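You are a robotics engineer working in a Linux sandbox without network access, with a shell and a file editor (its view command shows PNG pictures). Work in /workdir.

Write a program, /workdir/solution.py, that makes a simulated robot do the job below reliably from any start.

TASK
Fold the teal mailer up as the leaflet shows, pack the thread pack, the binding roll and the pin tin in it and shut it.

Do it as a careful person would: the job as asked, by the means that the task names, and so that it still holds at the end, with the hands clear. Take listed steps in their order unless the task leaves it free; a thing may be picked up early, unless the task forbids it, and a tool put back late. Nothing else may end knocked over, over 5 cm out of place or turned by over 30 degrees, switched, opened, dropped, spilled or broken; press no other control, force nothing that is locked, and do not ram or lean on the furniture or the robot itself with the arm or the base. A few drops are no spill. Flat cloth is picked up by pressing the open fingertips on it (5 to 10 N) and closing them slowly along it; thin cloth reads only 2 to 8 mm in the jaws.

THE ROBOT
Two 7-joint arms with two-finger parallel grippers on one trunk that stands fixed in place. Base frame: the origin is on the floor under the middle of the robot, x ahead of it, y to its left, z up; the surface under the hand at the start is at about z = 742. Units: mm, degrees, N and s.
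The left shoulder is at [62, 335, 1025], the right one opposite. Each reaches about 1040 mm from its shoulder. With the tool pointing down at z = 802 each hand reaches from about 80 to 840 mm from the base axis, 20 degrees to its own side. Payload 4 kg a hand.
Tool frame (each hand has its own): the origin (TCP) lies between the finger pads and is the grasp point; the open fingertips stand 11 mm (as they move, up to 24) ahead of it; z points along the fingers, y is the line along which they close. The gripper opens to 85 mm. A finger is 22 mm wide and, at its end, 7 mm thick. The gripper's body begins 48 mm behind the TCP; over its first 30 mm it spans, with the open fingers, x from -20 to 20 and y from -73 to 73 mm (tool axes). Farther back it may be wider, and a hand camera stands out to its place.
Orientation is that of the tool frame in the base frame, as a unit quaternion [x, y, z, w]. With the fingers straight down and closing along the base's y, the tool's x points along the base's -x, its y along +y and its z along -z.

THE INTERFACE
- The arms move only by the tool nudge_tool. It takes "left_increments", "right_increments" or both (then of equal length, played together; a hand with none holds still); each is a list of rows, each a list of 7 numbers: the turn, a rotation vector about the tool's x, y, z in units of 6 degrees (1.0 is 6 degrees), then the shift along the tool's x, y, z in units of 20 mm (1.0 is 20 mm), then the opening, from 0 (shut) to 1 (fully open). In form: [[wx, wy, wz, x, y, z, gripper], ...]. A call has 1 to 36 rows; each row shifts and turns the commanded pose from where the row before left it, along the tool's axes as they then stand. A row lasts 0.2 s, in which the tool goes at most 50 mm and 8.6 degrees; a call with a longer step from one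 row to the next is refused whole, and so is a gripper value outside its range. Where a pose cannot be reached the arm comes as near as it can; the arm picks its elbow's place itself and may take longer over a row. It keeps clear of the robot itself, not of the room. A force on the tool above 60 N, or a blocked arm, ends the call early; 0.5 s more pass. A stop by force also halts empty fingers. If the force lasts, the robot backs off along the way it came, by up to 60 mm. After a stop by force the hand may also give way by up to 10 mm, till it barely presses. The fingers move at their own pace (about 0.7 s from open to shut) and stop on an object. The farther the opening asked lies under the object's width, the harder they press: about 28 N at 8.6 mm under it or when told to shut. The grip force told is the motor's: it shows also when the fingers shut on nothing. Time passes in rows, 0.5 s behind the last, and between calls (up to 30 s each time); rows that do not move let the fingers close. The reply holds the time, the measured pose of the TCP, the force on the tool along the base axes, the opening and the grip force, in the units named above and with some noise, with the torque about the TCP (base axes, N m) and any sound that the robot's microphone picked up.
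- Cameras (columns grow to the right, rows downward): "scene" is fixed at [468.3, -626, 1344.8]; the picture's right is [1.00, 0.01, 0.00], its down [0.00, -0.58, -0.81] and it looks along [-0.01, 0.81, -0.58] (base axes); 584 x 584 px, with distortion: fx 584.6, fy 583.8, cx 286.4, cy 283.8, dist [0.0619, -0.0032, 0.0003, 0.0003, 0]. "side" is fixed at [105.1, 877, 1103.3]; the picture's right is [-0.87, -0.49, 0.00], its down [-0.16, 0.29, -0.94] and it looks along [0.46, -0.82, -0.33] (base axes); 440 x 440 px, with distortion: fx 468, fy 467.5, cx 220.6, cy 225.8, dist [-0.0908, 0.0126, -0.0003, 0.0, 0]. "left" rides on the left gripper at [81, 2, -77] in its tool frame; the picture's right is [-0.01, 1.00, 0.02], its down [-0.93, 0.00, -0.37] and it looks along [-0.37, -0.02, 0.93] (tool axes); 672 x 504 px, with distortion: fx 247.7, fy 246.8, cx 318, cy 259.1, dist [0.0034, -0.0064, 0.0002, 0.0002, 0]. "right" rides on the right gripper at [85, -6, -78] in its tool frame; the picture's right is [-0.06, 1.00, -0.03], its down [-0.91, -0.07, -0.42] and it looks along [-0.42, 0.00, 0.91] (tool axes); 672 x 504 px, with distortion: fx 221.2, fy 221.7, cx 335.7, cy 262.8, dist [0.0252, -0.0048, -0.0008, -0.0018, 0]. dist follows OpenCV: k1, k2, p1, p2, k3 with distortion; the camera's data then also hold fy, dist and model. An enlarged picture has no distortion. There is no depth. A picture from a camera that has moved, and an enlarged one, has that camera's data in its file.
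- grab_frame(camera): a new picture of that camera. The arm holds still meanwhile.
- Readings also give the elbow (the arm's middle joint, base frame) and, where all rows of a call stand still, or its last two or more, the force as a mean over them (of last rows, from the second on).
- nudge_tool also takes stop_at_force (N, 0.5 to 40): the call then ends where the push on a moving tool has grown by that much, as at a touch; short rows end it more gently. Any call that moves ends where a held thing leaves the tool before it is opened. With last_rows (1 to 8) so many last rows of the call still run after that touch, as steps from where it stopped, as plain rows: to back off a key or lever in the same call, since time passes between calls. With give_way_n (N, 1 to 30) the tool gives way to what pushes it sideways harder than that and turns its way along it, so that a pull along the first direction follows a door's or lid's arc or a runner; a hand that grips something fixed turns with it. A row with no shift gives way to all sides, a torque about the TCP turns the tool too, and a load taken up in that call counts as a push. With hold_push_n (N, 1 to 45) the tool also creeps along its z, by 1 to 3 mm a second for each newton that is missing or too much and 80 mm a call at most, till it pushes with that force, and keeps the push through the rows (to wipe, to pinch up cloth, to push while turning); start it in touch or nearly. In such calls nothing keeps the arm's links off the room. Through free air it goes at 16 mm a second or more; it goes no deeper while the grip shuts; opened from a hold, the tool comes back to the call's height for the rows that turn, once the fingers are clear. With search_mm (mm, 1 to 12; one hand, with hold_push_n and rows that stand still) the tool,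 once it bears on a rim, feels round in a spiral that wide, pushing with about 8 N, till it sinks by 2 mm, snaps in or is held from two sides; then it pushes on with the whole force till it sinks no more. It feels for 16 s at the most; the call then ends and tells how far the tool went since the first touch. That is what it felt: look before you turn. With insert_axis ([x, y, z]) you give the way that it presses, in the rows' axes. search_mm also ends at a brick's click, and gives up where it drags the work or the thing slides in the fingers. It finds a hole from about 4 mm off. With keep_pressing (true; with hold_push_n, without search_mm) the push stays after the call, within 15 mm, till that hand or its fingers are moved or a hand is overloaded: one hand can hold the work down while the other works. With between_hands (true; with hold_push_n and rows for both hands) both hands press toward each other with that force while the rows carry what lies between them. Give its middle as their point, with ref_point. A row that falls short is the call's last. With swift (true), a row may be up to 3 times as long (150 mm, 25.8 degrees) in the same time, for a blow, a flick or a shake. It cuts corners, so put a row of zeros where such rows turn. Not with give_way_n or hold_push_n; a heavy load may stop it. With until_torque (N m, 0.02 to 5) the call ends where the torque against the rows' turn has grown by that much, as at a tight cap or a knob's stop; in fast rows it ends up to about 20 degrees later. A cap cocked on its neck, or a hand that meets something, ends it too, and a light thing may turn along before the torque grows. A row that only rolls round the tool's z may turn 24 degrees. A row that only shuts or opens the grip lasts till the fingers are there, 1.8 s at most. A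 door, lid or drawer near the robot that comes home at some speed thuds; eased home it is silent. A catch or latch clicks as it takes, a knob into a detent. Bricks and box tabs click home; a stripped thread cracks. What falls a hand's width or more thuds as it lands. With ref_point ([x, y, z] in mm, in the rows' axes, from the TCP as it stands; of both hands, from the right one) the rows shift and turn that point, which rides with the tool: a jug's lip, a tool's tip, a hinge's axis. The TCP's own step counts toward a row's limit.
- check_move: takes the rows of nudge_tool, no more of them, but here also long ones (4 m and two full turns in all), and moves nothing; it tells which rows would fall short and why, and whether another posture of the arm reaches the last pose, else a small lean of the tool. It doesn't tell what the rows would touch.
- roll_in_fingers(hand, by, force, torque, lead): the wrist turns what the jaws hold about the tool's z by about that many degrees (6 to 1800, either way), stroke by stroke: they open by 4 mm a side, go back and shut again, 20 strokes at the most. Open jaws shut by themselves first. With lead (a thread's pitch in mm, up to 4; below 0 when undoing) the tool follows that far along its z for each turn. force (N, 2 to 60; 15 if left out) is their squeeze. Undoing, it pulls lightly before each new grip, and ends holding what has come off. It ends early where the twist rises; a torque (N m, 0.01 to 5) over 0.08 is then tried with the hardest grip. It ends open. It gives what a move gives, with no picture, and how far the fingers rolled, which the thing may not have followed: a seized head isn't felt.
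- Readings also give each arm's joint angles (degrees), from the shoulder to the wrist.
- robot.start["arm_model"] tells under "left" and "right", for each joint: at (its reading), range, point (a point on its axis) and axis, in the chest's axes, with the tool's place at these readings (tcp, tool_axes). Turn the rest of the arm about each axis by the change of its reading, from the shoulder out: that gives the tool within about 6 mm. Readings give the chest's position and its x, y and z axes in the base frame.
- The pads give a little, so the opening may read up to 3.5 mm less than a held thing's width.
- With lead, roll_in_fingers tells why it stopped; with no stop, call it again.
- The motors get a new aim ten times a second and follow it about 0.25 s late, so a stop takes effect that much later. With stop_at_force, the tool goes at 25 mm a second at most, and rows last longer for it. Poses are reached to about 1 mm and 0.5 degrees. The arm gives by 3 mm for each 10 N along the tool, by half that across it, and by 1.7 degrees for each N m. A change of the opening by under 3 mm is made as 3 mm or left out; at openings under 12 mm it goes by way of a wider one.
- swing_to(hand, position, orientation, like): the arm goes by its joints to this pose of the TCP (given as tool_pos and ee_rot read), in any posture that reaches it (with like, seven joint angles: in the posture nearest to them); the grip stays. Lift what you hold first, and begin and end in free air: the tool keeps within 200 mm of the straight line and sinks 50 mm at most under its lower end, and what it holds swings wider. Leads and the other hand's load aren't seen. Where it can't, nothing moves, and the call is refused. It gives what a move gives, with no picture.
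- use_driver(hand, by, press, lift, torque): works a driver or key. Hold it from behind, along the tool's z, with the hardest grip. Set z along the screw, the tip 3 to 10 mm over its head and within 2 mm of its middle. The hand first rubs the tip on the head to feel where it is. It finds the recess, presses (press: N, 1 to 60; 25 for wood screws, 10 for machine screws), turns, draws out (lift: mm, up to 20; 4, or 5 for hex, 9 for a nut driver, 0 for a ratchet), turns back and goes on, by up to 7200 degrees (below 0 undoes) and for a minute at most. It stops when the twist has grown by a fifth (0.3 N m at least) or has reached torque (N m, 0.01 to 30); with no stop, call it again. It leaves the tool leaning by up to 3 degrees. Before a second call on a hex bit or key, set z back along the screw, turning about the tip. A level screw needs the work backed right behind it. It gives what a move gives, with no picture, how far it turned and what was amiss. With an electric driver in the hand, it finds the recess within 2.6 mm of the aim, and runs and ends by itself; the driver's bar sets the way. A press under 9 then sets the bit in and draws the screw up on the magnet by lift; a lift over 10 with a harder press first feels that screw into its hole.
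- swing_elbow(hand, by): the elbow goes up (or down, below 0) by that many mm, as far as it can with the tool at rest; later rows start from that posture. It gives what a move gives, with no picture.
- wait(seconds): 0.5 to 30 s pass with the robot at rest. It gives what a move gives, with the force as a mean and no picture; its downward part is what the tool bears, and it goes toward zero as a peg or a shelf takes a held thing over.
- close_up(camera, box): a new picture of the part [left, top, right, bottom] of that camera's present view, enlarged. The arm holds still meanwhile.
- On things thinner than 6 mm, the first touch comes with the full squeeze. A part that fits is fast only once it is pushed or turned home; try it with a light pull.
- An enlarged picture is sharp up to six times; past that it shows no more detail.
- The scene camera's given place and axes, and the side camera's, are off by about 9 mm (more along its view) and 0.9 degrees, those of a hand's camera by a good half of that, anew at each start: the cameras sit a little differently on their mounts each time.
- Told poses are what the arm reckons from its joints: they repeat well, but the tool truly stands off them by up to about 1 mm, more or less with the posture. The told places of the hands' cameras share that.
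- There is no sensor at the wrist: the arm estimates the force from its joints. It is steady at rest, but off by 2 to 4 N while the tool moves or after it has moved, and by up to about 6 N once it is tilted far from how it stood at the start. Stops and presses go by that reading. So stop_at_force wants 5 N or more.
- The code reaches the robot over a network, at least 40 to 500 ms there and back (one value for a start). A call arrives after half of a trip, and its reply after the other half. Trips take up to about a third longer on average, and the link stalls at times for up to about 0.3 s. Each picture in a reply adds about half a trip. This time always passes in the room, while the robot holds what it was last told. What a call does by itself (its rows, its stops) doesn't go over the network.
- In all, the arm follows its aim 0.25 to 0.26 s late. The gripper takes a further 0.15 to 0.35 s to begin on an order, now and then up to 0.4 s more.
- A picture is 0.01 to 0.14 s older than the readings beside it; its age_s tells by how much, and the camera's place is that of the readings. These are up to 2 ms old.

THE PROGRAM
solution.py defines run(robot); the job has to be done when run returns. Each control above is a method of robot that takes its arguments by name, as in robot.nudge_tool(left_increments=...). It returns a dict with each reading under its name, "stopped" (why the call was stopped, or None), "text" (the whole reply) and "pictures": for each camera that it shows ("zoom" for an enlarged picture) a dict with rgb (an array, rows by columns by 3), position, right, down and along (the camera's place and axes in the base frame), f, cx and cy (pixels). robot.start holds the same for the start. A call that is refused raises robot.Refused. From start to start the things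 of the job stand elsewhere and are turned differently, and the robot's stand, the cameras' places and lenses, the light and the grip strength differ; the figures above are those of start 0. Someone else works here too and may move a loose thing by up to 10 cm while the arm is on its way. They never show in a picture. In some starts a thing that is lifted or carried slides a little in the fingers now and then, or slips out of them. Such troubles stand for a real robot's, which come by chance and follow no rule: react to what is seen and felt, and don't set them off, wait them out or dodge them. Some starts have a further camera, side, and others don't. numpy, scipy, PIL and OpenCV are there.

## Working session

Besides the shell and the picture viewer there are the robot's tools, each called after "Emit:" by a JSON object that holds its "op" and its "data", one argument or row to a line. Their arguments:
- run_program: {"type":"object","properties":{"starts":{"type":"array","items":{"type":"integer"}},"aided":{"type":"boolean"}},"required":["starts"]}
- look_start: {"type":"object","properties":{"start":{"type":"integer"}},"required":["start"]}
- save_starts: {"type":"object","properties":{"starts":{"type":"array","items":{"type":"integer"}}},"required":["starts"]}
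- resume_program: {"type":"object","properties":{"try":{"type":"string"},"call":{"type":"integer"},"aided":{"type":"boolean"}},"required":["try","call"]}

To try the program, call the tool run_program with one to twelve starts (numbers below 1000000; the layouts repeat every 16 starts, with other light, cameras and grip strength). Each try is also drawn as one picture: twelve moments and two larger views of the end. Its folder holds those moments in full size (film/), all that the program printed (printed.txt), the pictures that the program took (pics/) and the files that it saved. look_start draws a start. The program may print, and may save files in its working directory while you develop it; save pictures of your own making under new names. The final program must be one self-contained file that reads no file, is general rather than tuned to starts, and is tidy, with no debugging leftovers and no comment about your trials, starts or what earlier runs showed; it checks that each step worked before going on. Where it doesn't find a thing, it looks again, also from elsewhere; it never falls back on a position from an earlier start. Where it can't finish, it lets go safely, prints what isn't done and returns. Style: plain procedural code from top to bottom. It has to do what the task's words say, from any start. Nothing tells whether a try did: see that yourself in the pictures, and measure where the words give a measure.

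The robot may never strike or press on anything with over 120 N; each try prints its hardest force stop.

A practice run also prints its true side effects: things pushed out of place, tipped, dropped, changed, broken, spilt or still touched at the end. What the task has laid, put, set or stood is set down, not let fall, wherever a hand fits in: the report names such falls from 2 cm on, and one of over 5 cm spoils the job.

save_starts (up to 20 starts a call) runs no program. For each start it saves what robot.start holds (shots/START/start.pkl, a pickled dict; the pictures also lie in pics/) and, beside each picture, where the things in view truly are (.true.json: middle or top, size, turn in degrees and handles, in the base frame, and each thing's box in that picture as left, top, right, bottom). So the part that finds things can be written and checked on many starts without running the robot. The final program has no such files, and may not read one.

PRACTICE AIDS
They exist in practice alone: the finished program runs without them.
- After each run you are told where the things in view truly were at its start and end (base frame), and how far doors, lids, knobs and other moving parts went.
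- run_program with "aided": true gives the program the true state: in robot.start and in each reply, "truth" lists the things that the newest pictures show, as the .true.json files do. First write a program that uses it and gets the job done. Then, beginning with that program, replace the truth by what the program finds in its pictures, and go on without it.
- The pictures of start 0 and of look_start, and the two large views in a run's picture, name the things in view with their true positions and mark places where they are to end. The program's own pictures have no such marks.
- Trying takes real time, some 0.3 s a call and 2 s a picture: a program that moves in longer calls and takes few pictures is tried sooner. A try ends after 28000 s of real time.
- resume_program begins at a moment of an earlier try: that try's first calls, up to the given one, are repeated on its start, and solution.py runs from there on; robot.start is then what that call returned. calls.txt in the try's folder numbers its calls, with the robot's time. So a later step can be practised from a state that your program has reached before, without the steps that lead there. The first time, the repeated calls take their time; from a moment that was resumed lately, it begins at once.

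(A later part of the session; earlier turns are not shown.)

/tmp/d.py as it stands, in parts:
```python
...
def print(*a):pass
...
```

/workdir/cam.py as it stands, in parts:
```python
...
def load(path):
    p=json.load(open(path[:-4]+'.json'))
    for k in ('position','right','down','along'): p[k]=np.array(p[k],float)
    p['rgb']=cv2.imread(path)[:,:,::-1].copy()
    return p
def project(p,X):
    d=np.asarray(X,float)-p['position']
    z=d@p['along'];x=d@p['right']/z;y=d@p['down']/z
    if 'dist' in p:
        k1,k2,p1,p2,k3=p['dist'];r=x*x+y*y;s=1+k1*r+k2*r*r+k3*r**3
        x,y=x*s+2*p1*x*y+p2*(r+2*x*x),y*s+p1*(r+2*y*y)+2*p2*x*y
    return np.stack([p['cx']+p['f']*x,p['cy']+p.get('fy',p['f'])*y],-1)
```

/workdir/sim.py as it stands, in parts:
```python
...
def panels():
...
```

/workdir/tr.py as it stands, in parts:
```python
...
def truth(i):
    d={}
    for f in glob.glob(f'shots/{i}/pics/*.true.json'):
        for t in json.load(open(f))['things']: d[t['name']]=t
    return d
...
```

```bash
cd /workdir && cat sim.py; cat loc; cat mk; cat lg; cat last; cat kin.py
```

```text
"""own rough physics model of mailer + two floating grippers, same API subset as the robot"""
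import mujoco,numpy as np,cv2,os,sys,glob
from scipy.spatial.transform import Rotation as Rot
from scipy.spatial import ConvexHull
T=2.7
def rect(a,b,c,d): return [(a,c),(b,c),(b,d),(a,d)]
def panels():
    P={'':(None,None,None,rect(-59,59,-98,98),0)}
    P['front wall']=('',(-59,0),(0,1),rect(-118.5,-59,-95,95),190)
    P['back wall']=('',(59,0),(0,-1),rect(59,118,-95,95),190)
    P['lid']=('back wall',(118,0),(0,-1),rect(118,232.5,-87,87),174)
    arc=[(263.5+22*np.sin(a),61+22*np.cos(a)) for a in np.radians([0,30,60,90])]
    P['tuck flap']=('lid',(232.5,0),(0,-1),[(232.5,-83),(232.5,83)]+arc+[(u,-v) for u,v in arc[::-1]],166)
    for s,n in((1,'left '),(-1,'right ')):
        m=lambda q:[(u,s*v) for u,v in q]
        ear=[(61.5,94.6),(61.5,147),(65,150),(100,150),(114,125),(115.5,94.6)]
        P[n+'front ear']=('front wall',(-88,s*94.6),(s,0),m([(-u,v) for u,v in ear]),54)
        P[n+'back ear']=('back wall',(88,s*94.6),(s,0),m(ear),54)
        P[n+'outer wall']=('',(0,s*98),(s,0),m([(-59,98),(59,98),(60.3,106),(60.3,157),(-60.3,157),(-60.3,106)]),118)
        P[n+'wall top']=(n+'outer wall',(0,s*157),(s,0),m(rect(-56,56,157,163.8)),112)
        P[n+'inner wall']=(n+'wall top',(0,s*163.8),(s,0),m([(-56,163.8),(56,163.8),(53.5,221),(-53.5,221)]),112)
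        P[n+'lid wing']=('lid',(172,s*87),(s,0),m([(120.5,87),(122,95),(128,106),(140,119),(160,133),(185,140),(208,138),(225.5,87)]),105)
    return P
def prism(poly,x0,x1): return [(x,y,z) for y,z in poly for x in(x0,x1)]
def ring(r,z,rx=None): return [((rx or r)*np.cos(a),r*np.sin(a),z) for a in np.radians(np.arange(0,360,22.5))]
def bar(a,b,r): return [(p[0]+r*np.cos(t),p[1]+r*np.sin(t)) for p in(a,b) for t in np.radians(np.arange(0,360,45))]
def box(c,h,ry=0): return (Rot.from_euler('y',ry,degrees=True).apply([(i*h[0],j*h[1],k*h[2]) for i in(-1,1) for j in(-1,1) for k in(-1,1)])+c).tolist()
FIXED={'palm':prism([(-38,-78),(-16,-64),(16,-64),(38,-78),(38,-95),(-38,-95)],-28,28)+ring(38,-125),'wrist':ring(40,-122)+ring(47,-140)+ring(47,-310),
 'cam':box((88,0,-94),(13,13,15),-22),'arm':box((60,0,-108),(24,6,4),-25),'lump':box((-47,0,-122),(11,15,22)),'vis':box((66,0,-156),(20,45,15))}
def finger_parts():  # name:(origin y,z, verts rel. origin) at the open state
    return {'link':((13.2,-77.5),prism(bar((0,0),(37,44),5.5),-19.5,19.5)),
     'pad':((50.2,-33.5),prism(rect(-7.7,-0.7,7,44.5),-11,11)),
     'fol':((50.2,-33.5),prism([(-1,35),(2.5,35),(6.5,24),(6.5,0),(-1,0)],-8,8)),
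     'fol2':((50.2,-33.5),prism(bar((0,0),(18,-6.5),6),-13.5,13.5)),
     'drv':((30.6,-83.5),prism(bar((0,0),(31.5,-3.8),6),-12,12)),
     'cpl':((62.1,-87.3),prism(bar((0,0),(6.1,47.3),5.5),-6,6))}
def hand_meshes(w):
    out=[np.array(v,float) for v in FIXED.values()];F=finger_parts()
    ph=np.arctan2(37,44)-np.arcsin((37-(85-w)/2)/57.5)
    rot=lambda v,a:Rot.from_rotvec([a,0,0]).apply(v)
    J=rot([0,37,44],ph)+[0,13.2,-77.5];D=rot([0,31.5,-3.8],ph)+[0,30.6,-83.5];d=J+[0,18,-6.5]-D
    q=[rot(F['link'][1],ph)+[0,13.2,-77.5],F['pad'][1]+J,F['fol'][1]+J,F['fol2'][1]+J,rot(F['drv'][1],ph)+[0,30.6,-83.5],rot(F['cpl'][1],np.arctan2(6.1,47.3)-np.arctan2(d[1],d[2]))+D]
    return out+q+[x*[1,-1,1] for x in q]
f3=lambda v:' '.join(f'{x/1000:.6f}' for x in np.ravel(v))
class Refused(Exception):pass
class Sim:
    Refused=Refused
    def __init__(s,c=(437,127,734),yaw=0,k=0.13/190,yl=1.0,ratio=0.62,mu=0.35,state=None,items=False):
        s.P=panels();s.yl=yl;s.ratio=ratio;assets=[];s.shots=[]
        def mesh(n,v): assets.append(f'<mesh name="{n}" vertex="{f3(v)}"/>');return n
        def body(n,org):
            par,piv,ax,poly,L=s.P[n];piv=np.array(piv or(0,0),float);nm=n or 'base'
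            x=f'<body name="{nm}" pos="{f3(list(piv-org)+[0])}">' if n else f'<body name="base" pos="{f3([c[0],c[1],c[2]+T/2])}" euler="0 0 {np.radians(yaw)}"><freejoint/>'
            if n:x+=f'<joint name="{n}" axis="{ax[0]} {ax[1]} 0" stiffness="{k*L/0.3}" damping="{k*L*0.02}" armature="4e-5" frictionloss="{k*L*0.13}" solreffriction="0.004 1" solimpfriction=".9999 .9999 .001" range="{RANGE[0]} {RANGE[1] if "top" not in n and "inner" not in n else RANGE[2]}"/>'
            x+=f'<geom name="{nm}" type="mesh" mesh="{mesh(nm,[(u-piv[0],v-piv[1],z) for u,v in poly for z in(-T/2,T/2)])}" density="180" friction="{mu}" contype="1" conaffinity="7" rgba=".1 .55 .55 1"/>'
            return x+''.join(body(m,piv) for m in s.P if s.P[m][0]==n)+'</body>'
        W=body('',np.zeros(2));eq='';act=''
        for h,bit in(('left',2),('right',4)):
            g=lambda n,v,fr=0.6,m=0.02:f'<geom name="{h}_{n}" type="mesh" mesh="{mesh(h+n,v)}" mass="{m}" friction="{fr}" contype="{bit}" conaffinity="{6-bit}" rgba="{".9 .9 .9" if n in("wrist","vis") else ".35 .35 .35" if "pad" not in n else ".7 .4 .3"} 1"/>'
            W+=f'<body name="{h}" gravcomp="1"><joint type="free" name="{h}"/><inertial pos="0 0 0" mass="2" diaginertia=".02 .02 .02"/>'+''.join(g(n,v) for n,v in FIXED.items())
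            F=finger_parts()
            for sg in(1,-1):
                V=lambda n:np.array(F[n][1])*[1,sg,1];t=f'{h}{sg}'
                J=lambda n:f'<joint name="{t}{n}" axis="{sg} 0 0" armature="0.002" damping="0.05"/>'
                W+=f'<body gravcomp="1" pos="{f3([0,sg*13.2,-77.5])}">{J("a")}{g(f"link{sg}",V("link"))}<body gravcomp="1" pos="{f3([0,sg*37,44])}">{J("b")}{g(f"pad{sg}",V("pad"),0.7)}{g(f"fol{sg}",V("fol"))}{g(f"folb{sg}",V("fol2"))}</body></body>'
                W+=f'<body gravcomp="1" pos="{f3([0,sg*30.6,-83.5])}">{J("c")}{g(f"drv{sg}",V("drv"))}<body gravcomp="1" pos="{f3([0,sg*31.5,-3.8])}">{g(f"cpl{sg}",V("cpl"))}</body></body>'
                eq+=f'<joint joint1="{t}b" joint2="{t}a" polycoef="0 -1 0 0 0" solref="0.004 1" solimp=".99 .999 .001"/><joint joint1="{t}c" joint2="{t}a" solref="0.004 1"/>'
            eq+=f'<joint joint1="{h}-1a" joint2="{h}1a" solref="0.004 1" solimp=".99 .999 .001"/>';act+=f'<position name="{h}" joint="{h}1a" kp="150" kv="2" forcerange="-3.2 3.2"/>';W+='</body>'
        ex=''.join(f'<pair geom1="{a} {b} ear" geom2="{g}" solref="0.004 1" solimp=".99 .995 .001" friction=".35 .35 0 0 0"/>' for a in('left','right') for b in('front','back') for g in('base',a+' outer wall'))
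        if items:
            for i,(p,hs) in enumerate((((4,55),(43,21,14)),((4,-55),(31,20,10)),((4,0),(24,24,15)))):
                q=Rot.from_euler('z',yaw,degrees=True).apply([p[0],p[1],T+hs[2]])+c
                W+=f'<body name="item{i}" pos="{f3(q)}" euler="0 0 {np.radians(yaw)}"><freejoint/><geom name="item{i}" type="mesh" mesh="{mesh(f"item{i}",box((0,0,0),hs))}" mass="0.03" friction="0.5" conaffinity="7" rgba=".9 .7 .1 1"/></body>'
        s.m=m=mujoco.MjModel.from_xml_string(f'<mujoco><compiler angle="radian"/><option timestep="0.002" integrator="implicitfast" cone="elliptic" impratio="10"><flag multiccd="enable"/></option><default><geom solref="0.006 1" solimp=".98 .99 .001"/></default><asset>{"".join(assets)}</asset><worldbody><geom name="table" type="box" size="1 1 .05" pos=".4 0 {c[2]/1000-.05}" friction="0.3" conaffinity="7"/>{W}</worldbody><contact>{ex}</contact><equality>{eq}</equality><actuator>{act}</actuator></mujoco>')
        s.d=d=mujoco.MjData(m);s.c=np.array(c,float);s.yaw=yaw
        s.J=[n for n in s.P if n];s.qa=np.array([m.joint(n).qposadr[0] for n in s.J]);s.locked=set();s.ty=np.array([k*s.P[n][4] for n in s.J]);s.pm=np.zeros(len(s.J));s.ji=[m.joint(n).id for n in s.J]
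        s.cmd={'left':[np.array([480,250,1030.]),Rot.from_quat([0,1,0,0]),1],'right':[np.array([480,-200,1030.]),Rot.from_quat([0,1,0,0]),1]}
        s.F={h:np.zeros(3) for h in s.cmd};s.hit={}
        for h in s.cmd:s.put(h)
        if state:
            d.qpos[:len(state['q'])]=state['q'];m.qpos_spring[s.qa]=state['sp'];s.cmd={h:list(v) for h,v in state['cmd'].items()};d.time=state['t'];s.pm=state['pm'];plastic(m.qpos_spring[s.qa],d.qpos[s.qa],s)
            for n in state['lock']:s.lock(n)
        mujoco.mj_forward(m,d);s.start=s.reply()
    def state(s): return dict(q=s.d.qpos.copy(),sp=s.m.qpos_spring[s.qa].copy(),cmd={h:list(v) for h,v in s.cmd.items()},lock=set(s.locked),t=s.d.time,pm=s.pm.copy())
    def lock(s,n):
        s.locked.add(n)
        for p in('outer wall','wall top','inner wall'):
            j=s.m.joint(n+p);s.m.jnt_range[j.id]=np.radians([89,91]);s.m.jnt_solref[j.id]=[.004,1]
    def put(s,h):
        a=s.m.joint(h).qposadr[0];s.d.qpos[a:a+3]=s.cmd[h][0]/1000;s.d.qpos[a+3:a+7]=np.roll(s.cmd[h][1].as_quat(),1)
    def run(s,new,dt):
        m,d=s.m,s.d;n=int(dt/0.002);e=np.zeros(3);H=[]
        for i,h in enumerate(s.cmd):
            a=s.cmd[h];b=new.get(h,a);t=np.arange(1,n+1)[:,None]/n
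            H.append((h,i,m.joint(h).qposadr[0],m.joint(h).dofadr[0],(a[0]+(b[0]-a[0])*t)/1000,np.roll((a[1]*Rot.from_rotvec(t*(a[1].inv()*b[1]).as_rotvec())).as_quat(),1,1).copy(),np.arctan2(37,44)-np.arcsin((37-42.5*(1-(a[2]+(b[2]-a[2])*t[:,0])))/57.5)))
            m.dof_damping[H[-1][3]:H[-1][3]+6]=[110]*3+[1.6]*3
        for k in range(n):
            for h,i,qa,da,p,q,g in H:
                s.F[h]=d.qfrc_applied[da:da+3]=2100*(p[k]-d.qpos[qa:qa+3]);mujoco.mju_subQuat(e,q[k],d.qpos[qa+3:qa+7]);d.qfrc_applied[da+3:da+6]=30*e;d.ctrl[i]=g[k]
            mujoco.mj_step(m,d)
            if k%5==0:
                q=d.qpos[s.qa];m.qpos_spring[s.qa]=plastic(m.qpos_spring[s.qa],q,s)
            if k%25==0:
                for nn in('left ','right '):
                    if nn not in s.locked:
                        b=d.body(nn+'inner wall');sg=1 if nn=='left ' else -1
                        X=(b.xpos+b.xmat.reshape(3,3)@[0,sg*.057,0]-d.body('base').xpos)@d.body('base').xmat.reshape(3,3)*1000
                        if abs(sg*X[1]-91)<2 and X[2]<4:s.lock(nn);s.sound.append('click')
                f=np.zeros(6)
                for i in range(d.ncon):
                    c=d.contact[i];a,b=m.geom(c.geom1).name,m.geom(c.geom2).name
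                    if (a=='table' and '_' not in b) or (('pad' in a)!=('pad' in b) and ('_' in a)!=('_' in b)):continue
                    mujoco.mj_contactForce(m,d,i,f)
                    if f[0]>(0.5 if '_' in a+b else 3):s.hit[a,b]=max(s.hit.get((a,b),0),f[0])
        s.cmd.update(new)
    sound=[]
    def reply(s):
        d=s.d;r={'clock':d.time,'stopped':None,'pictures':{}}
        for h in s.cmd:
            b=d.body(h);r[h+'_tool_pos']=list(b.xpos*1000);r[h+'_ee_rot']=list(np.roll(b.xquat,-1));r[h+'_contact_force']=list(-s.F[h]);r[h+'_joint angles']=[0]*7
            r[h+'_width']=85-2*(37-57.5*np.sin(np.arctan2(37,44)-d.joint(h+'1a').qpos[0]))
        b=d.body('base');M=b.xmat.reshape(3,3)
        r['truth']=[dict(name='teal mailer',centre=list(b.xpos*1000),yaw=np.degrees(np.arctan2(M[1,0],M[0,0]))-90,tilt=np.degrees(np.arccos(min(1,M[2,2]))),foot_top_z=[s.c[2]])]+[dict(name='teal mailer '+n,now=np.degrees(d.joint(n).qpos[0])) for n in s.J]
        r['text']='\n'.join(['clock']+s.sound+[f'{a}/{b} {f:.0f}' for (a,b),f in s.hit.items()]);s.hit={};s.sound=[]
        return r
    def nudge_tool(s,**kw):
        rows={h:kw[h+'_increments'] for h in s.cmd if h+'_increments' in kw}
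        for i in range(len(next(iter(rows.values())))):
            s.run({h:[s.cmd[h][0]+s.cmd[h][1].apply(np.array(r[i][3:6])*20),s.cmd[h][1]*Rot.from_rotvec(np.radians(np.array(r[i][:3])*6)),r[i][6]] for h,r in rows.items()},0.2)
            if s.every and i%s.every==s.every-1:s.snap()
        s.run({},0.5);return s.reply()
    every=0
    def wait(s,seconds): s.run({},min(seconds,0.5));return s.reply()
    def swing_to(s,hand,position,orientation,like=None):
        s.cmd[hand][:2]=[np.array(position),Rot.from_quat(orientation)];s.put(hand);return s.wait(0.2)
    view=(200,30)
    def snap(s,view=None,sz=400,span=420):
        az,el=np.radians(view or s.view);az+=np.radians(s.yaw);e=np.array([np.cos(az)*np.cos(el),np.sin(az)*np.cos(el),np.sin(el)]);r=np.array([-np.sin(az),np.cos(az),0]);dn=np.cross(r,e);B=np.c_[r,dn,e]
        im=np.full((sz,sz,3),(170,200,220),np.uint8);Z=np.full((sz,sz),-1e9);m,d=s.m,s.d;yy,xx=np.mgrid[:sz,:sz];ID=np.zeros((sz,sz),int)
        for g in range(1,m.ngeom):
            k=m.geom_dataid[g];v=m.mesh_vert[m.mesh_vertadr[k]:][:m.mesh_vertnum[k]]@d.geom_xmat[g].reshape(3,3).T+d.geom_xpos[g]
            v=(v*1000-s.c-[0,0,70])@B*sz/span+[sz/2,sz/2,0];hl=ConvexHull(v)
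            for t,q in zip(hl.simplices,hl.equations):
                if q[2]<0.02:continue
                a=np.clip(v[t,:2].min(0).astype(int),0,sz);b=np.clip(v[t,:2].max(0).astype(int)+2,0,sz)
                if (b<=a).any():continue
                sl=np.s_[a[1]:b[1],a[0]:b[0]];mk=np.zeros(Z[sl].shape,np.uint8);cv2.fillConvexPoly(mk,np.round((v[t,:2]-a)*16).astype(np.int32),1,shift=4)
                z=np.minimum(-(q[0]*xx[sl]+q[1]*yy[sl]+q[3])/q[2],v[t,2].max());mk=(mk>0)&(z>Z[sl]);Z[sl][mk]=z[mk];ID[sl][mk]=g
                im[sl][mk]=np.clip(m.geom_rgba[g,2::-1]*255*(0.85+0.45*(q[:3]@[.45,-.75,.45])),0,255)
        im[(ID!=np.roll(ID,1,0))|(ID!=np.roll(ID,1,1))]//=2
        cv2.putText(im,f'{d.time:.1f}',(3,14),0,.5,(0,0,255));s.shots.append(im)
    def save(s,cols=4):
        ims=s.shots
        if not ims:return
        cols=min(cols,len(ims));ims=ims+[ims[0]*0]*(-len(ims)%cols);cv2.imwrite('/workdir/pics/a.jpg',np.vstack([np.hstack(ims[i:i+cols]) for i in range(0,len(ims),cols)]))
RANGE=(-0.5,3.1,3.1)
def plastic(rest,q,s):
    s.pm=np.maximum(s.pm,abs(rest));e=np.minimum(np.radians(17)+0.8*s.pm,np.radians(70))*s.yl
    s.m.jnt_stiffness[s.ji]=s.ty/e
    return np.clip(rest,q-e,q+e/2)
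#!/usr/bin/env python3
# loc FROM 'code' [SAVEAS]
import sys,pickle,os
from sim import Sim
import sim
exec(open('lib.py').read());exec(open('st.py').read())
os.makedirs('states',exist_ok=True)
r=Sim(state=None if sys.argv[1]=='-' else pickle.load(open('states/'+sys.argv[1],'rb')),**eval('dict('+os.environ.get('P','')+')'))
init(r);frame();S.cmd={h:tuple(v[:2]) for h,v in r.cmd.items()};S.g={h:v[2] for h,v in r.cmd.items()}
def save(n):pickle.dump(r.state(),open('states/'+n,'wb'))
exec(sys.argv[2]);r.save()
#!/bin/bash
cat lib.py "$@" > solution.py; python3 -m py_compile solution.py
#!/bin/bash
for d in /workdir/runs/$1; do echo "# $(basename $d)"; find $d -name log.txt | xargs cat | cut -c1-${W:-200} | grep -E "${2:-.}"; done
#!/usr/bin/env python3
# prints last run's output, makes pics/a.jpg of its pictures. usage: last [pattern] [cols] [size]
import sys,glob,os,cv2,numpy as np
d=os.environ.get('D') or sorted(glob.glob('/workdir/runs/*'),key=lambda s:int(os.path.basename(s).split('_')[0]))[-1];print(d)
if not os.environ.get('Q'):[print(open(x).read()[-9000:]) for x in glob.glob(d+'/**/log.txt',recursive=True)]
pat=sys.argv[1] if len(sys.argv)>1 else '';cols=int(sys.argv[2]) if len(sys.argv)>2 else 3;sz=int(sys.argv[3]) if len(sys.argv)>3 else 450
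f=[x for x in sorted(glob.glob(d+f'/pics/*{pat}*.png')) if not os.path.basename(x).startswith('000')]
if os.environ.get('SL'): f=eval('f['+os.environ['SL']+']')
ims=[]
for x in f:
    im=cv2.imread(x);k=sz/max(im.shape[:2]);im=cv2.resize(im,None,fx=k,fy=k,interpolation=cv2.INTER_AREA);im=(255*(im/255)**0.75).astype(np.uint8);cv2.putText(im,os.path.basename(x)[:-4],(3,14),0,0.5,(0,0,255),1);ims.append(im)
if ims:
    H=max(i.shape[0] for i in ims);cols=min(cols,len(ims));out=np.zeros((-(-len(ims)//cols)*H,cols*sz,3),np.uint8)
    for i,im in enumerate(ims):out[i//cols*H:i//cols*H+im.shape[0],i%cols*sz:i%cols*sz+im.shape[1]]=im
    cv2.imwrite('/workdir/pics/a.jpg',out)
import numpy as np,pickle
from scipy.spatial.transform import Rotation as Rot
M=pickle.load(open('/workdir/shots/0/start.pkl','rb'))['arm_model']
def rod(a,t):
    K=np.array([[0,-a[2],a[1]],[a[2],0,-a[0]],[-a[1],a[0],0]]);return np.eye(3)+np.sin(t)*K+(1-np.cos(t))*K@K
def fk(h,q):
    m=M[h];R=np.eye(3);t=np.array([0,0,1024.8]);P=[];X=[]
    for p,a,q0,qq in zip(np.array(m['point']),np.array(m['axis']),m['at'],q):
        P.append(R@p+t);X.append(R@a);Q=rod(a/np.linalg.norm(a),np.radians(qq-q0));t=t+R@(p-Q@p);R=R@Q
    return np.array(P),np.array(X),R@m['tcp']+t,R@np.array(m['tool_axes']).T
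def swivel(h,q):
    P=fk(h,q)[0];d=P[5]-P[1];d/=np.linalg.norm(d);l=np.cross([0,0,1],d);l/=np.linalg.norm(l);u=np.cross(d,l);e=P[3]-P[1]
    return np.degrees(np.arctan2(e@l*(1 if h=='left' else -1),e@u))
def chain(h,q):
    P,X,t,R=fk(h,q);k=np.linspace(0,1,12)[:,None];N=[P[1],P[3],P[5],t-40*R[:,2]]
    return np.vstack([a+(b-a)*k for a,b in zip(N,N[1:])])
def gap(ql,qr):
    D=np.linalg.norm(chain('left',ql)[:,None]-chain('right',qr),axis=2);i=np.unravel_index(D.argmin(),D.shape);return D.min(),i[0]/12,i[1]/12
if __name__=='__main__':
    import glob,sys
    for f in sorted(glob.glob(sys.argv[1]+'/rec*.pkl')):
        r=pickle.load(open(f,'rb'));q={h:r['st'][h+'_joint angles'] for h in M}
        print(f[-6:-4],r['tag'],*[f"{h[0]} sw{swivel(h,q[h]):.0f} "+' '.join(f'{x:.0f}' for x in q[h])+' |' for h in q],'gap %.0f %.1f %.1f'%gap(*q.values()))
```

```bash
cd /workdir && cat st.py; time ./drun
```

```text
OTHER={'left':'right','right':'left'};SG={'left':1,'right':-1}
U=A(1,0,0);V=A(0,1,0);Z=A(0,0,1)
def support(R,n,hx=11,hy=7):
    t=R.inv().apply(n);return abs(t[0])*hx+abs(t[1])*hy
def hold(h,p,R,g=1,press=15,via=120):
    p=A(p[0],p[1],2.7+support(R,Z))
    z=R.apply([0,0,1]);lat=A(z[0],z[1],0)*-z[2]*(0 if LOCAL() else 0.45)
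    play(**{h:[tip(p+[0,0,via],R,g),tip(p+[0,0,10],R,g)]})
    play(**{h:[tip(p,R,g),tip(p+press*(lat-Z),R,g)]},step=5);rep('hold')
def unhold(h,up=120):
    play(**{h:[(meas(h)[0],S.cmd[h][1],S.g[h]),(meas(h)[0]+[0,0,8],S.cmd[h][1],S.g[h]),(meas(h)[0]+[0,0,up],S.cmd[h][1],S.g[h])]})
def pad(p,R,out,g=1): return tip(p,R,g,A(0,42.5*g,0)*np.sign(R.apply([0,1,0])@out))
def padder(hinge,out,spin,g=0.6,ln=6):
    R=lean(ln*out[0],ln*out[1],spin);return lambda r,z:pad(hinge+out*r+[0,0,z],R,out,g)
def lift_edge(h,P,L,to=45,push=14,down=6):
    play(**{h:[P(L+8,80),P(L+8,15)]})
    aa=[0,4,8,12,16,22,30]+list(np.linspace(30,to,int(np.ceil((to-30)/10))+1)[1:])
    play(**{h:[P(L+8,4),P(L+7,-down),P(L+1,-down),P(L-push/2,-down),P(L-push,-down),P(L-push,-down)]+[P(L*cs(a)-np.interp(a,[20,60],[push,6]),L*sn(a)-np.interp(a,[0,45],[0,4])) for a in aa]});rep('lifted')
def arc(P,L,a,s=14):
    if a<90:return P(L*cs(a)+1.35*sn(a),1.35+L*sn(a)-s)
    return P((L-s)*cs(a)+1.35*sn(a),1.35+(L-s)*sn(a)-1.35*cs(a))
def stA():
    swing('right',tip(A(-60,-120,200),lean(0,0,-90),1),[30,30,0,90,0,60,0])
    swing('left',tip(A(40,100,200),lean(25,0,180),1),[20,40,0,70,0,70,0])
def stB():
    hold('left',(14,-25),lean(32,0,180),press=16);frame()
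    P=padder(A(-59,-25,0),-U,-90);lift_edge('right',P,59.5,62)
    play(right=[P(36,47),P(52,32),P(64,12)]);rep('',1);frame()
    P=padder(A(-59,-25,0),-U,-90,0.3)
    play(right=[P(64,4)]+[arc(P,59.5,a,np.interp(a,[15,60,90],[15,10,13])) for a in range(15,96,10)]);rep('up')
    play(right=[arc(P,59.5,a) for a in (85,70,55,40)]);rep('',1)
    unhold('left',15);frame();hold('left',(115,-25),lean(15,0,180),via=15,press=12);frame()
    P=padder(A(-59,-25,0),-U,-90,0.4)
    play(right=[arc(P,59.5,a) for a in np.linspace(45,168,13)]);rep('peak')
    play(right=[arc(P,59.5,a) for a in np.linspace(160,65,7)]+[P(25,90)]);rep('rest',1)
def rolled(wp,v,a):
    "base waypoint rolled about the mailer's line (v,z=0)"
    Q=Rot.from_rotvec(S.M.apply(U)*np.radians(a));o=S.c+S.M.apply([0,v,0])
    return (o+Q.apply(wp[0]-o),Q*wp[1],wp[2])
def jaw(a,v,n=0,s=118,g=0.6,ln=58):
    N=A(-sn(a),0,cs(a));z=-A(0,sn(ln),cs(ln));R=ori(z,np.cross(N,z))
    return pad(A(59+s*cs(a),v,s*sn(a))+n*N,R,-N,g)
def stC():
    unhold('left',60);frame()
    R=lean(-8,0,-90);G=lambda s,g:tip(A(-59-s*sn(8),-40,1.35+s*cs(8)),R,g)
    play(left=[tip(A(174,150,90),lean(10,30,180),0.6),jaw(0,160,40),jaw(0,152,9)],right=[G(90,0.5),G(33,0.5),G(33,0)]);rep('grip',1)
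    play(right=[rolled(G(33,0),-160,a) for a in (2,5,8.5)]);rep('rolled',1);0
    play(left=[jaw(0,135,9),jaw(0,112,9)]);rep('under',1)
    play(right=[rolled(G(33,0),-160,a) for a in (5,3)]+[rolled(G(33,0.5),-160,3)]*2+[G(110,0.5)]);rep('down',1)
    play(right=[tip(A(-12,-20,125),lean(-15,0,0),1)])
def stD():
    hold('right',(-12,-20),lean(-15,0,0),press=12,via=80);rep('',1);frame()
    J=lambda a:jaw(a,np.interp(a,[0,60],[112,114]),np.interp(a,[0,30],[9,0]))
    play(left=[J(a) for a in range(10,101,10)]);rep("up",1);0
    play(left=[J(a) for a in range(85,24,-10)]);rep('rest',1)
    unhold('right',100);play(right=[tip(A(-20,-190,110),lean(0,-35,-90),1)]);frame();hold('right',(0,-195),lean(0,-35,-90),press=15,via=60);frame()
    play(left=[J(a) for a in range(35,136,10)]);rep('over',1);0
    play(left=[J(a) for a in range(125,50,-10)]+[jaw(55,180)]);rep('rest',1)
def stE(peak=166):
    R=lean(15,15,180);P=lambda r,z,v=40:tip(A(59+r+11,v,z),R,0)
    play(left=[P(130,90,200),P(140,46,40)]);rep('',1);frame()
    play(left=[P(70,46),P(45,46),P(25,46)]+[arc(P,59,a,13) for a in np.linspace(80,peak,9)]);rep('peak',1);0
    play(left=[arc(P,59,a,13) for a in np.linspace(peak,90,6)]+[P(30,46),P(60,46),P(90,46),tip(A(150,220,100),R,0)]);rep('rest',1)
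def ear(h,e,peak=148,r=44,z=14):
    s=SG[h];R=lean(-5*e,s*48,0)
    def W(a,dz=0):
        d=A(-e*sn(a),s*cs(a),0);n=A(-e*cs(a),-s*sn(a),0)
        return tip(A(e*59,s*94.6,z+dz)+d*r-n*(1.35+support(R,n)),R,0)
    far=lambda zz:tip(A(e*125,s*165,zz),R,0)
    play(**{h:[far(100),far(z+10),W(-42)]});rep('ear0')
    play(**{h:[W(a) for a in np.linspace(-15,peak,13)]});rep('peak',1)
    play(**{h:[W(a) for a in np.linspace(peak,60,7)]+[tip(A(e*10,s*160,60),R,0),tip(A(e*10,s*185,100),R,0)]});rep('rest',1)
def stG():
    play(left=[tip(A(150,220,100),lean(0,30,-90),0),tip(A(120,200,100),lean(0,48,0),0)]);frame();ear('left',1);ear('left',-1)
def stH():
    hold('left',(0,192),lean(0,15,-90),via=80,press=14);unhold('right',100);play(right=[tip(A(0,-200,100),lean(0,-48,0),0)]);frame();ear('right',1);ear('right',-1);unhold('left',100)
def inner(h):
    s=SG[h];return lambda v,z,ln,w=0:pad(A(-3,s*v,z),lean(0,s*ln,0),A(0,-s,0),w/85)
def flap_arc(h,aa): return [inner(h)(98+(110-a/9)*cs(a)+8*sn(a),(110-a/9)*sn(a),np.interp(a,[50,90],[48,12])) for a in aa]
def front_grip(h): return lambda s,g:tip(A(-59,25 if h=='left' else -50,1.35+s),lean(0,0,-90),g)
def side_up(h):
    s=SG[h];o=OTHER[h];I=inner(h);frame();G=front_grip(o)
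    go(**{o:[G(100,0.7)],h:[I(240,90,48)]})
    play(**{o:[G(35,0.7),G(35,0),G(35,0)]});rep('grip',1);frame()
    play(**{h:[I(240,40,48),I(235,8,48)],o:[rolled(G(35,0),-s*160,s*a) for a in(2,6)]});rep('rolled',1)
    play(**{h:[I(220,8,48),I(207,8,48)]})
    play(**{o:[rolled(G(35,0),-s*160,s*3),G(36,0)]});rep('down',1)
    play(**{h:flap_arc(h,range(10,91,10))});rep('up',1)
def side_over(h):
    I=inner(h)
    play(**{h:[I(95,97,8,10),I(82,89,4,25),I(72,78,0,44),I(66,68,0,44)]});rep('over',1)
def side_in(h):
    I=inner(h)
    play(**{h:[I(66,z,0,44) for z in(55,45,35)]+[I(66,25,0,38),I(67,16,0,34)]});rep('in',1)
    W=[I(100-w,z,ln,w) for w,z,ln in((30,13,0),(27,12,0),(24,12,1),(21,12,2),(18,12,4),(15,12.5,4),(15,12.5,4))]
    play(**{h:W});rep(15,1)
    for i in range(2):
        if not play(**{h:[I(89.5,14,0,10.5)]*2})['stopped']:break
    rep(10,1)
    play(**{h:[I(93,18,0,10.5),I(94,6,0,10.5)]},step=5);rep('drag',1)
    play(**{h:[I(89.5,8,0,10.5),I(94.5,8,0,0),I(94.5,8,0,0)]});rep('shut',1)
def stI():
    play(left=[tip(A(-59,100,125),lean(0,0,-90),0.7)]);side_up('right')
    I=inner('right');G=front_grip('left')
    play(right=[I(98,99,10)]+flap_arc('right',range(80,29,-10))+[I(215,70,40),I(205,115,20)]);rep('rest',1)
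    play(left=[G(35,0.6)]*3+[G(100,0.6),tip(A(0,220,100),lean(0,30,-60),0)])
    play(right=[tip(A(-59,-150,130),lean(0,0,-90),0.7)]);rep('',1)
    side_up('left');side_over('left');G=front_grip('right')
    E=lambda z,w,v=-100:tip(A(1.5,v,z),lean(0.5,-3,-90),w/85)
    play(right=[G(35,0.6)]*3+[G(85,0.6),E(85,85)]);rep('',1)
    play(right=[E(68,85),E(56,85)]);rep('on',1)
    play(right=[E(55,76),E(53,67),E(51,58),E(49,48),E(49,48)]);rep('ears',1);0
    side_in('left')
def stJ():
    I=inner('right')
    go(right=[shift('right',[0,0,10]),shift('right',[0,0,70]),tip(A(0,-220,120),lean(0,-30,-45),0),I(225,70,48)]);rep('',1);frame()
    play(right=flap_arc('right',range(15,91,15)));rep('up',1);side_over('right');side_in('right')
    play(**{h:[shift(h,[0,0,0],0.4)]*3 for h in SG});rep('open',1)
    go(**{h:[shift(h,[0,0,100],0.4)] for h in SG});rep('end',1)
def stK():
    for h in SG:
        frame();P=lambda z:tip(A(-3,SG[h]*93,z),lean(0,0,0),0)
        play(**{h:[P(100),P(70)]})
        for z in(57,52):play(**{h:[P(z)]},step=5);rep('seat',1)
        play(**{h:[P(100)]});rep('',1)
def tuck_grip(h,th,g,back=0,gam=None,phi=90):
    s=SG[h];gam=gam or(55 if h=='left' else 28)
    t=A(-cs(phi-th),0,sn(phi-th));b=cs(gam)*s*V+sn(gam)*t;x=cs(gam)*t-sn(gam)*s*V
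    if h=='left':x=-x
    p=A(59-114.5*cs(phi),0,60.35+114.5*sn(phi))+t*(22 if h=='left' else 30)+s*V*55
    return tip(p+b*back,ori(-b,x),g)
def wing(h,wend=16):
    s=SG[h];R=lean(0,s*50,-90)
    W=lambda d,n,w=32,z=128:pad(A(59-n,s*(87+d+7),z-8),R,-U,w/85)
    go(**{h:[W(85,-25,z=170),W(85,-25)]})
    play(**{h:[W(36,-25),W(36,-10),W(35,3),W(28,15),W(16,23),W(0,27),W(-20,27),W(-32,27)]});rep('in',1)
    play(**{h:[W(-36,20,24),W(-36,wend-1.35,wend)]+[W(-36,wend-1.35,wend)]*2});rep('pinch',1);0
    play(**{h:[W(-36,wend-1.35+(32-wend)/2)]*3+[W(-30,27),W(30,27),W(60,27,z=150)]});rep('rest',1);record('wing')
def stM():
    frame();G=lambda g,b=0:tuck_grip('left',0,g,b)
    play(left=[tip(A(-10,170,200),lean(0,20,-45),0.6),G(0.6,90)],right=[tip(A(-10,-170,160),lean(0,-20,-45),0.4),tip(A(30,-200,160),lean(0,-50,-90),0.4)])
    go(left=[G(0.6,60)]);play(left=[G(0.6),G(0),G(0)]);rep('grip',1)
    wing('right')
def stN():
    G=lambda g,b=0:tuck_grip('right',0,g,b);L=lambda g,b=0:tuck_grip('left',0,g,b)
    play(left=[L(0.5)]*3+[L(0.5,90)]);rep('',1);frame()
    go(right=[G(0.6,110),G(0.6,60)]);play(right=[G(0.6),G(0),G(0)]);rep('grip',1)
    wing('left')
def backing(z,du=0): return tip(A(59+1.35+8.5+du,15,z),Rot.from_euler('x',-12,degrees=True)*lean(30,0,180),1)
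def stO():
    frame();go(left=[tip(A(130,170,150),lean(15,25,-135),1),backing(120,50),backing(40,12)]);play(left=[backing(40)]);rep('back',1)
    G=lambda th,f=90,g=0,b=0:tuck_grip('right',th,g,b,phi=f)
    play(right=[G(a) for a in range(0,101,10)]);rep('peak',1);0
    play(right=[G(t,f) for t,f in((85,85),(72,75),(62,65),(52,55),(45,45),(38,35))]);rep('lid',1)
    play(right=[G(42,45),G(46,55),G(50,65)]+[G(50,65,0.4)]*3+[G(50,65,0.4,70)]);rep('rest',1)
def steer(phi,th,b=31,w=60,ln=-12):
    t=A(-cs(phi-th),0,sn(phi-th));n=A(sn(phi-th),0,cs(phi-th))
    return pad(A(59-114.5*cs(phi),-15,60.35+114.5*sn(phi))+b*t+1.35*n,lean(ln,0,-90),-U,w/85)
def stP():
    frame();p=steer(65,50,w=42);go(right=[shift('right',[0,0,70]),(p[0]+[0,0,25],)+p[1:]])
    play(right=[steer(65,50,w=42),steer(64,70,w=42),steer(62,88,w=48)],step=10);rep('a',1)
    play(right=[steer(f,t) for f,t in((57,98),(50,108),(44,117),(38,122),(33,122))]);rep('c',1);0
    play(right=[steer(f,t) for f,t in((28,121),(23,116),(19,107))]);rep('d',1);0
    P=lambda f,w,ln=-12:pad(A(59-56*cs(f),-15,61.7+56*sn(f)),lean(ln,0,-90),U,w/85)
    play(right=[P(18,66),P(18,72),P(17,78),P(17,78)]);rep('open',1)
    play(right=[P(f,78) for f in(12,8,4,1)]);rep('e',1);0
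    play(right=[shift('right',[0,0,40])]);rep('rest',1);frame()
    P=lambda z:tip(A(-42,0,z),lean(0,0,-90),0)
    play(right=[P(100),P(100),P(75)])
    for z in(62,59,56,53):play(right=[P(z)],step=5);rep('f',1)
    play(right=[P(64),P(140)]);rep('rest',1);frame();0
SHO={'left':A(62,335,1025),'right':A(62,-335,1025)}
def pack(name,spot,end,tz,ln):
    rep('',1);frame();t=S.T[name];c=A(*t['centre']);away=np.degrees(np.arctan2(*(c-SHO['right'])[1::-1]))
    w=t['size'][1];yaw=t['yaw']
    if name=='pin tin':w=t['size'][0];yaw+=90
    if name=='binding roll':d=A(*S.T['thread pack']['centre'])-c;yaw=np.degrees(np.arctan2(d[1],d[0]))
    yaw=away+(yaw-away+125)%180-125
    R0=lean(-ln,0,0);Rz=lambda a:Rot.from_euler('z',a-S.yaw-180,degrees=True)*R0
    p=S.M.inv().apply(c-S.c);p[2]=t['foot_top_z'][0]-S.c[2]+tz;g=(w-5)/85;o=min(1,(w+14)/85)
    gate=A(-20,-240,120);way=lambda g:[tip(gate,R0,g)]+[tip(A(*(gate+(p-gate)*k)[:2],195),Rz(S.yaw+180+(yaw-S.yaw-180)*j),g) for k,j in((0.2,0),(0.6,0.5),(1,1))]
    go(right=way(o)+[tip(p+90*Z,Rz(yaw),o)]);frame('item');go(right=[tip(p+40*Z,Rz(yaw),o)]);frame('item2')
    play(right=[tip(p+2*Z,Rz(yaw),o),tip(p,Rz(yaw),g),tip(p,Rz(yaw),g),tip(p,Rz(yaw),g)],step=15);rep('grip');print(S.st['right_finger_force'])
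    q=A(*spot,2.7+tz)
    go(right=[tip(p+20*Z,Rz(yaw),g)]+way(g)[::-1]+[tip(A(*spot,110),R0,g)]);rep('above',1);frame()
    play(right=[tip(q+10*Z,R0,g),tip(q+Z,R0,g),tip(A(*end,q[2]),R0,g)],step=15);rep('down',1)
    play(right=[shift('right',[0,0,0],(w+5)/85)]*3);rep('open',1)
    play(right=[shift('right',[0,0,20]),shift('right',[-10,0,95])]);rep('up',1);t=S.T[name];print(S.M.inv().apply(t['centre']-S.c),t['yaw'],t['tilt'],S.age[name])
def stL():
    go(left=[tip(A(-10,260,200),lean(0,20,-45),0.6)])
    pack('binding roll',(-20,-30),(-16,-38),17,6);pack('pin tin',(31,-15),(35,-22),10,20);pack('thread pack',(0,40),(0,42),16,9)
(373, 242, 744, -3) sw[60, 19] t135 start_front_wall(gap:-2 rtrunk:-38) fold_front_wall(gap:-6 rtrunk:-41) raise_back_wall(rtrunk:-29) slide_mailer(rtrunk:-31)
(460, 225, 751, 12) sw[57, 33] t136
(508, 198, 750, 28) sw[57, 42] t140
(364, 142, 748, -8) sw[61, 40] t134 start_front_wall(rtrunk:-9) fold_front_wall(rtrunk:-14)
(504, 264, 741, -5) sw[-140, 32] t135 start_front_wall(gap:-39) fold_front_wall(gap:-42) raise_back_wall(l4:-22 l6:-22 l7:-0) fold_back_wall(l4:-192 l5:-192 l6:-192) slide_mailer(l4:-284 l5:-284 l6:-284)
(351, 244, 734, 6) sw[62, 19] t137 start_front_wall(rtrunk:-47) fold_front_wall(rtrunk:-50) raise_back_wall(rtrunk:-35) slide_mailer(rtrunk:-39)
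(410, 214, 743, 22) sw[61, 32] t137
(464, 245, 736, -23) sw[160, 45] t134 start_front_wall(gap:-84) fold_front_wall(gap:-79) raise_back_wall(l3:-184 l4:-184 l6:-184 l7:9) fold_back_wall(l3:-225 l4:-225 l5:7 l6:-225) slide_mailer(l3:-275 l4:-275 l6:-275)
(437, 127, 735, 0) sw[57, 43] t135
(362, 111, 751, -10) sw[61, 45] t135 fold_front_wall(rtrunk:4)
(420, 277, 751, 5) sw[58, 18] t135 start_front_wall(gap:3) fold_front_wall(gap:-0 rtrunk:3)
(429, 46, 751, 32) sw[59, 47] t141
(363, 132, 742, -30) sw[59, 36] t133 start_front_wall(gap:-29 rtrunk:-48) fold_front_wall(gap:-35 rtrunk:-52) raise_back_wall(rtrunk:-40) slide_mailer(rtrunk:-35)
(365, 46, 742, 32) sw[63, 48] t140
(363, 326, 742, -30) sw[41, 50] t135 start_front_wall(gap:-101 rtrunk:-32) fold_front_wall(gap:-97 r4:-1 rtrunk:-40) raise_back_wall(rtrunk:-57 gap:-19 l6:-30)
(365, 241, 742, 32) sw[64, 27] t140
(513, 132, 742, -30) sw[-35, 51] t134 start_front_wall(gap:-82) fold_front_wall(gap:-87) raise_back_wall(l4:-213 l5:-213 l6:-213) fold_back_wall(l4:-190 l5:-190 l6:-190 l7:8) slide_mailer(l6:-0 l7:-0)
(515, 46, 742, 32) sw[56, 48] t142
(513, 326, 742, -30) sw[-140, -66] t135 start_front_wall(gap:-86 r4:-34 r6:0) fold_front_wall(gap:-82 r4:-34 r6:0 rtrunk:3) raise_back_wall(r4:-38 r6:-0 rtrunk:-54 gap:7 l3:-102 l4:-125 l6:-125 l7:-7) fold_back_wall(r6:0 rtrunk:-48 l4:-166 l5:-166 l6:-166) slide_mailer(r4:-21 r6:-0 rtrunk:-27 l4:-284 l5:-284 l6:-284)
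(515, 241, 742, 32) sw[57, 43] t141
real	0m11.652s
user	0m20.928s
sys	0m0.142s
```

View /workdir/start0/pics/000_scene.png

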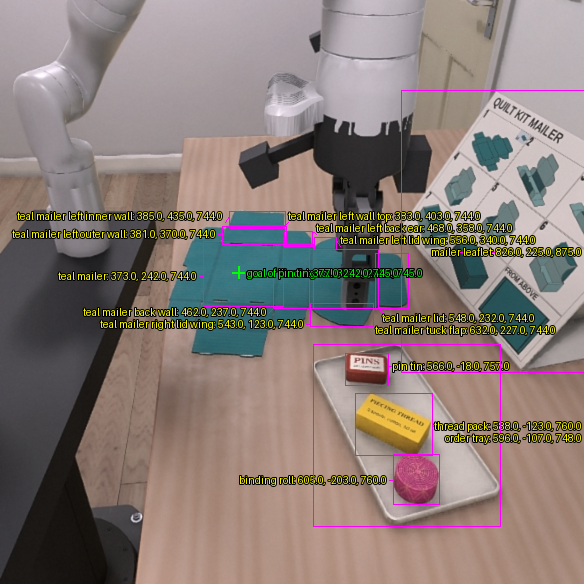

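```bash
cd /workdir && cat tr.py cam.py && python3 - <<'E'
from tr import *
import numpy as np
for i in range(16):
    T=truth(i)
    m=T['teal mailer'];s=T.get('mailer leaflet');t=T.get('order tray')
    y=m['yaw']+90;c=np.array(m['centre'][:2])+83*np.array([np.cos(np.radians(y)),np.sin(np.radians(y))])
    print(i,np.round(c),round(y),'stand',np.round(s['centre'][:2]),round(s['yaw']),np.round(s['size']),'tray',np.round(t['centre'][:2]),round(t['yaw']),np.round(t['size']),[ (n,np.round(v['centre'][:2]).tolist()) for n,v in T.items() if not n.startswith(('teal','mailer','order','pin','thread','binding','goal'))])
E
```

```text
import json,glob,pickle
def truth(i):
    d={}
    for f in glob.glob(f'shots/{i}/pics/*.true.json'):
        for t in json.load(open(f))['things']: d[t['name']]=t
    return d
if __name__=='__main__':
    names=set()
    for i in range(16):
        d=truth(i); names|=set(d)
        s=pickle.load(open(f'shots/{i}/start.pkl','rb'))
        print(i,'L',s['left_tool_pos'],'R',s['right_tool_pos'],s['chest position'])
        for n in ['teal mailer','mailer leaflet','order tray','thread pack','binding roll','pin tin']:
            t=d.get(n)
            if t: print('   ',n,[int(v) for v in t['centre']],[int(v) for v in t['size']],t['yaw'],end=';')
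        print()
    print(names)
    for n,t in truth(1).items():
        t.pop('box',0);print(t)
import json,cv2,numpy as np
def load(path):
    p=json.load(open(path[:-4]+'.json'))
    for k in ('position','right','down','along'): p[k]=np.array(p[k],float)
    p['rgb']=cv2.imread(path)[:,:,::-1].copy()
    return p
def project(p,X):
    d=np.asarray(X,float)-p['position']
    z=d@p['along'];x=d@p['right']/z;y=d@p['down']/z
    if 'dist' in p:
        k1,k2,p1,p2,k3=p['dist'];r=x*x+y*y;s=1+k1*r+k2*r*r+k3*r**3
        x,y=x*s+2*p1*x*y+p2*(r+2*x*x),y*s+p1*(r+2*y*y)+2*p2*x*y
    return np.stack([p['cx']+p['f']*x,p['cy']+p.get('fy',p['f'])*y],-1)
0 [456. 238.] -3 stand [826. 225.] -74 [420. 193. 265.] tray [ 596. -107.] -162 [144. 266.  12.] []Traceback (most recent call last):
  File "<stdin>", line 7, in <module>
TypeError: 'NoneType' object is not subscriptable
```

```bash
cd /workdir && python3 - <<'E'
from tr import *
import numpy as np,cv2
from sim import panels
im=np.full((4*300,4*300,3),255,np.uint8)
def R(a):a=np.radians(a);return np.array([[np.cos(a),np.sin(a)],[-np.sin(a),np.cos(a)]])
for i in range(16):
    T=truth(i)
    m=T['teal mailer'];y=m['yaw']+90
    P=lambda q:np.round(np.c_[(650-q[:,1])*0.28+i%4*300,(1100-q[:,0])*0.28+i//4*300]).astype(np.int32)
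    for p in panels().values():
        cv2.fillPoly(im,[P(np.array(p[3])@R(y)+m['centre'][:2])],(150,150,0))
    for n,v in T.items():
        if n.startswith(('teal','goal')):continue
        s=np.array(v['size'][:2])/2;cv2.polylines(im,[P(np.array([[1,1],[1,-1],[-1,-1],[-1,1]])*s@R(v['yaw'])+v['centre'][:2])],True,(0,0,200))
    cv2.circle(im,tuple(P(np.array([[420,210]]))[0].tolist()),3,(0,0,0),-1)
    cv2.putText(im,str(i),(i%4*300+5,i//4*300+20),0,.6,(0,0,0));cv2.rectangle(im,(i%4*300,i//4*300),(i%4*300+300,i//4*300+300),(0,0,0))
cv2.imwrite('pics/a.png',im)
E
```

```text
(no output)
```

View /workdir/pics/a.png

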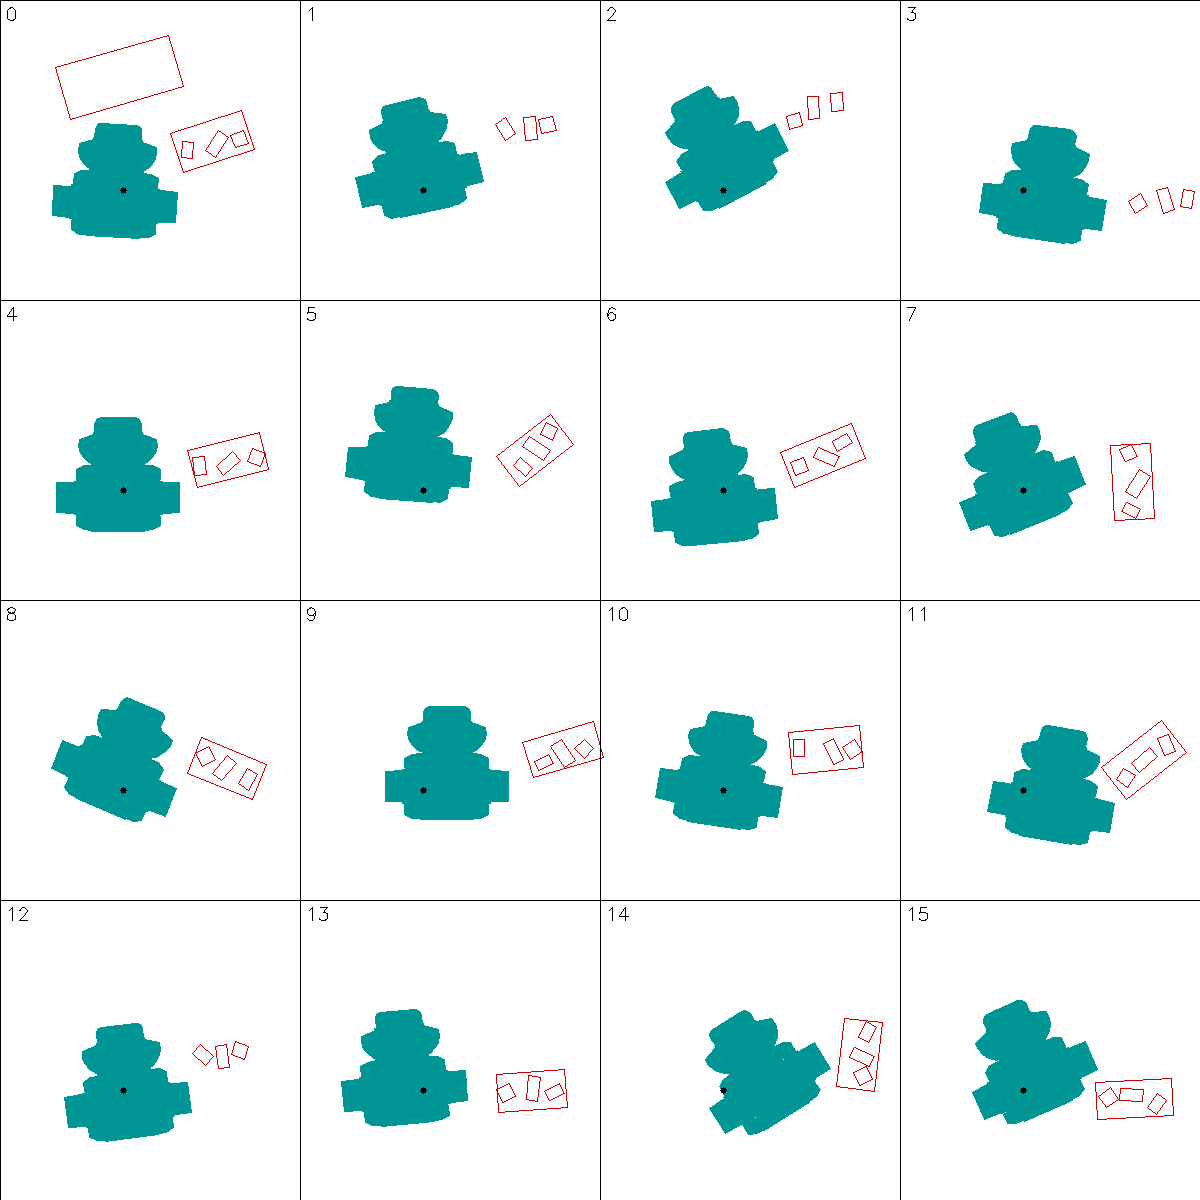

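```bash
cd /workdir && python3 - <<'E'
from tr import *
from cam import *
import numpy as np,cv2,glob
out=np.zeros((1200,1200,3),np.uint8)
for i in range(16):
    T=truth(i);z=T['teal mailer']['foot_top_z'][0]
    p=load(glob.glob(f'shots/{i}/pics/*scene.png')[0])
    r,c=np.mgrid[:300,:300];X=np.stack([1100-r/0.3,650-c/0.3,r*0+z],-1)
    q=project(p,X).astype(np.float32);im=cv2.remap(p['rgb'][:,:,::-1],q[...,0],q[...,1],cv2.INTER_LINEAR)
    for x in (600,700,800):cv2.line(im,(0,int((1100-x)*.3)),(25,int((1100-x)*.3)),(0,0,255))
    cv2.circle(im,(int(440*.3),int(680*.3)),2,(0,0,255),-1)
    cv2.putText(im,str(i),(5,290),0,.6,(0,0,255));out[i//4*300:][:300,i%4*300:i%4*300+300]=im
cv2.imwrite('pics/a.jpg',out)
E
```

```text
(no output)
```

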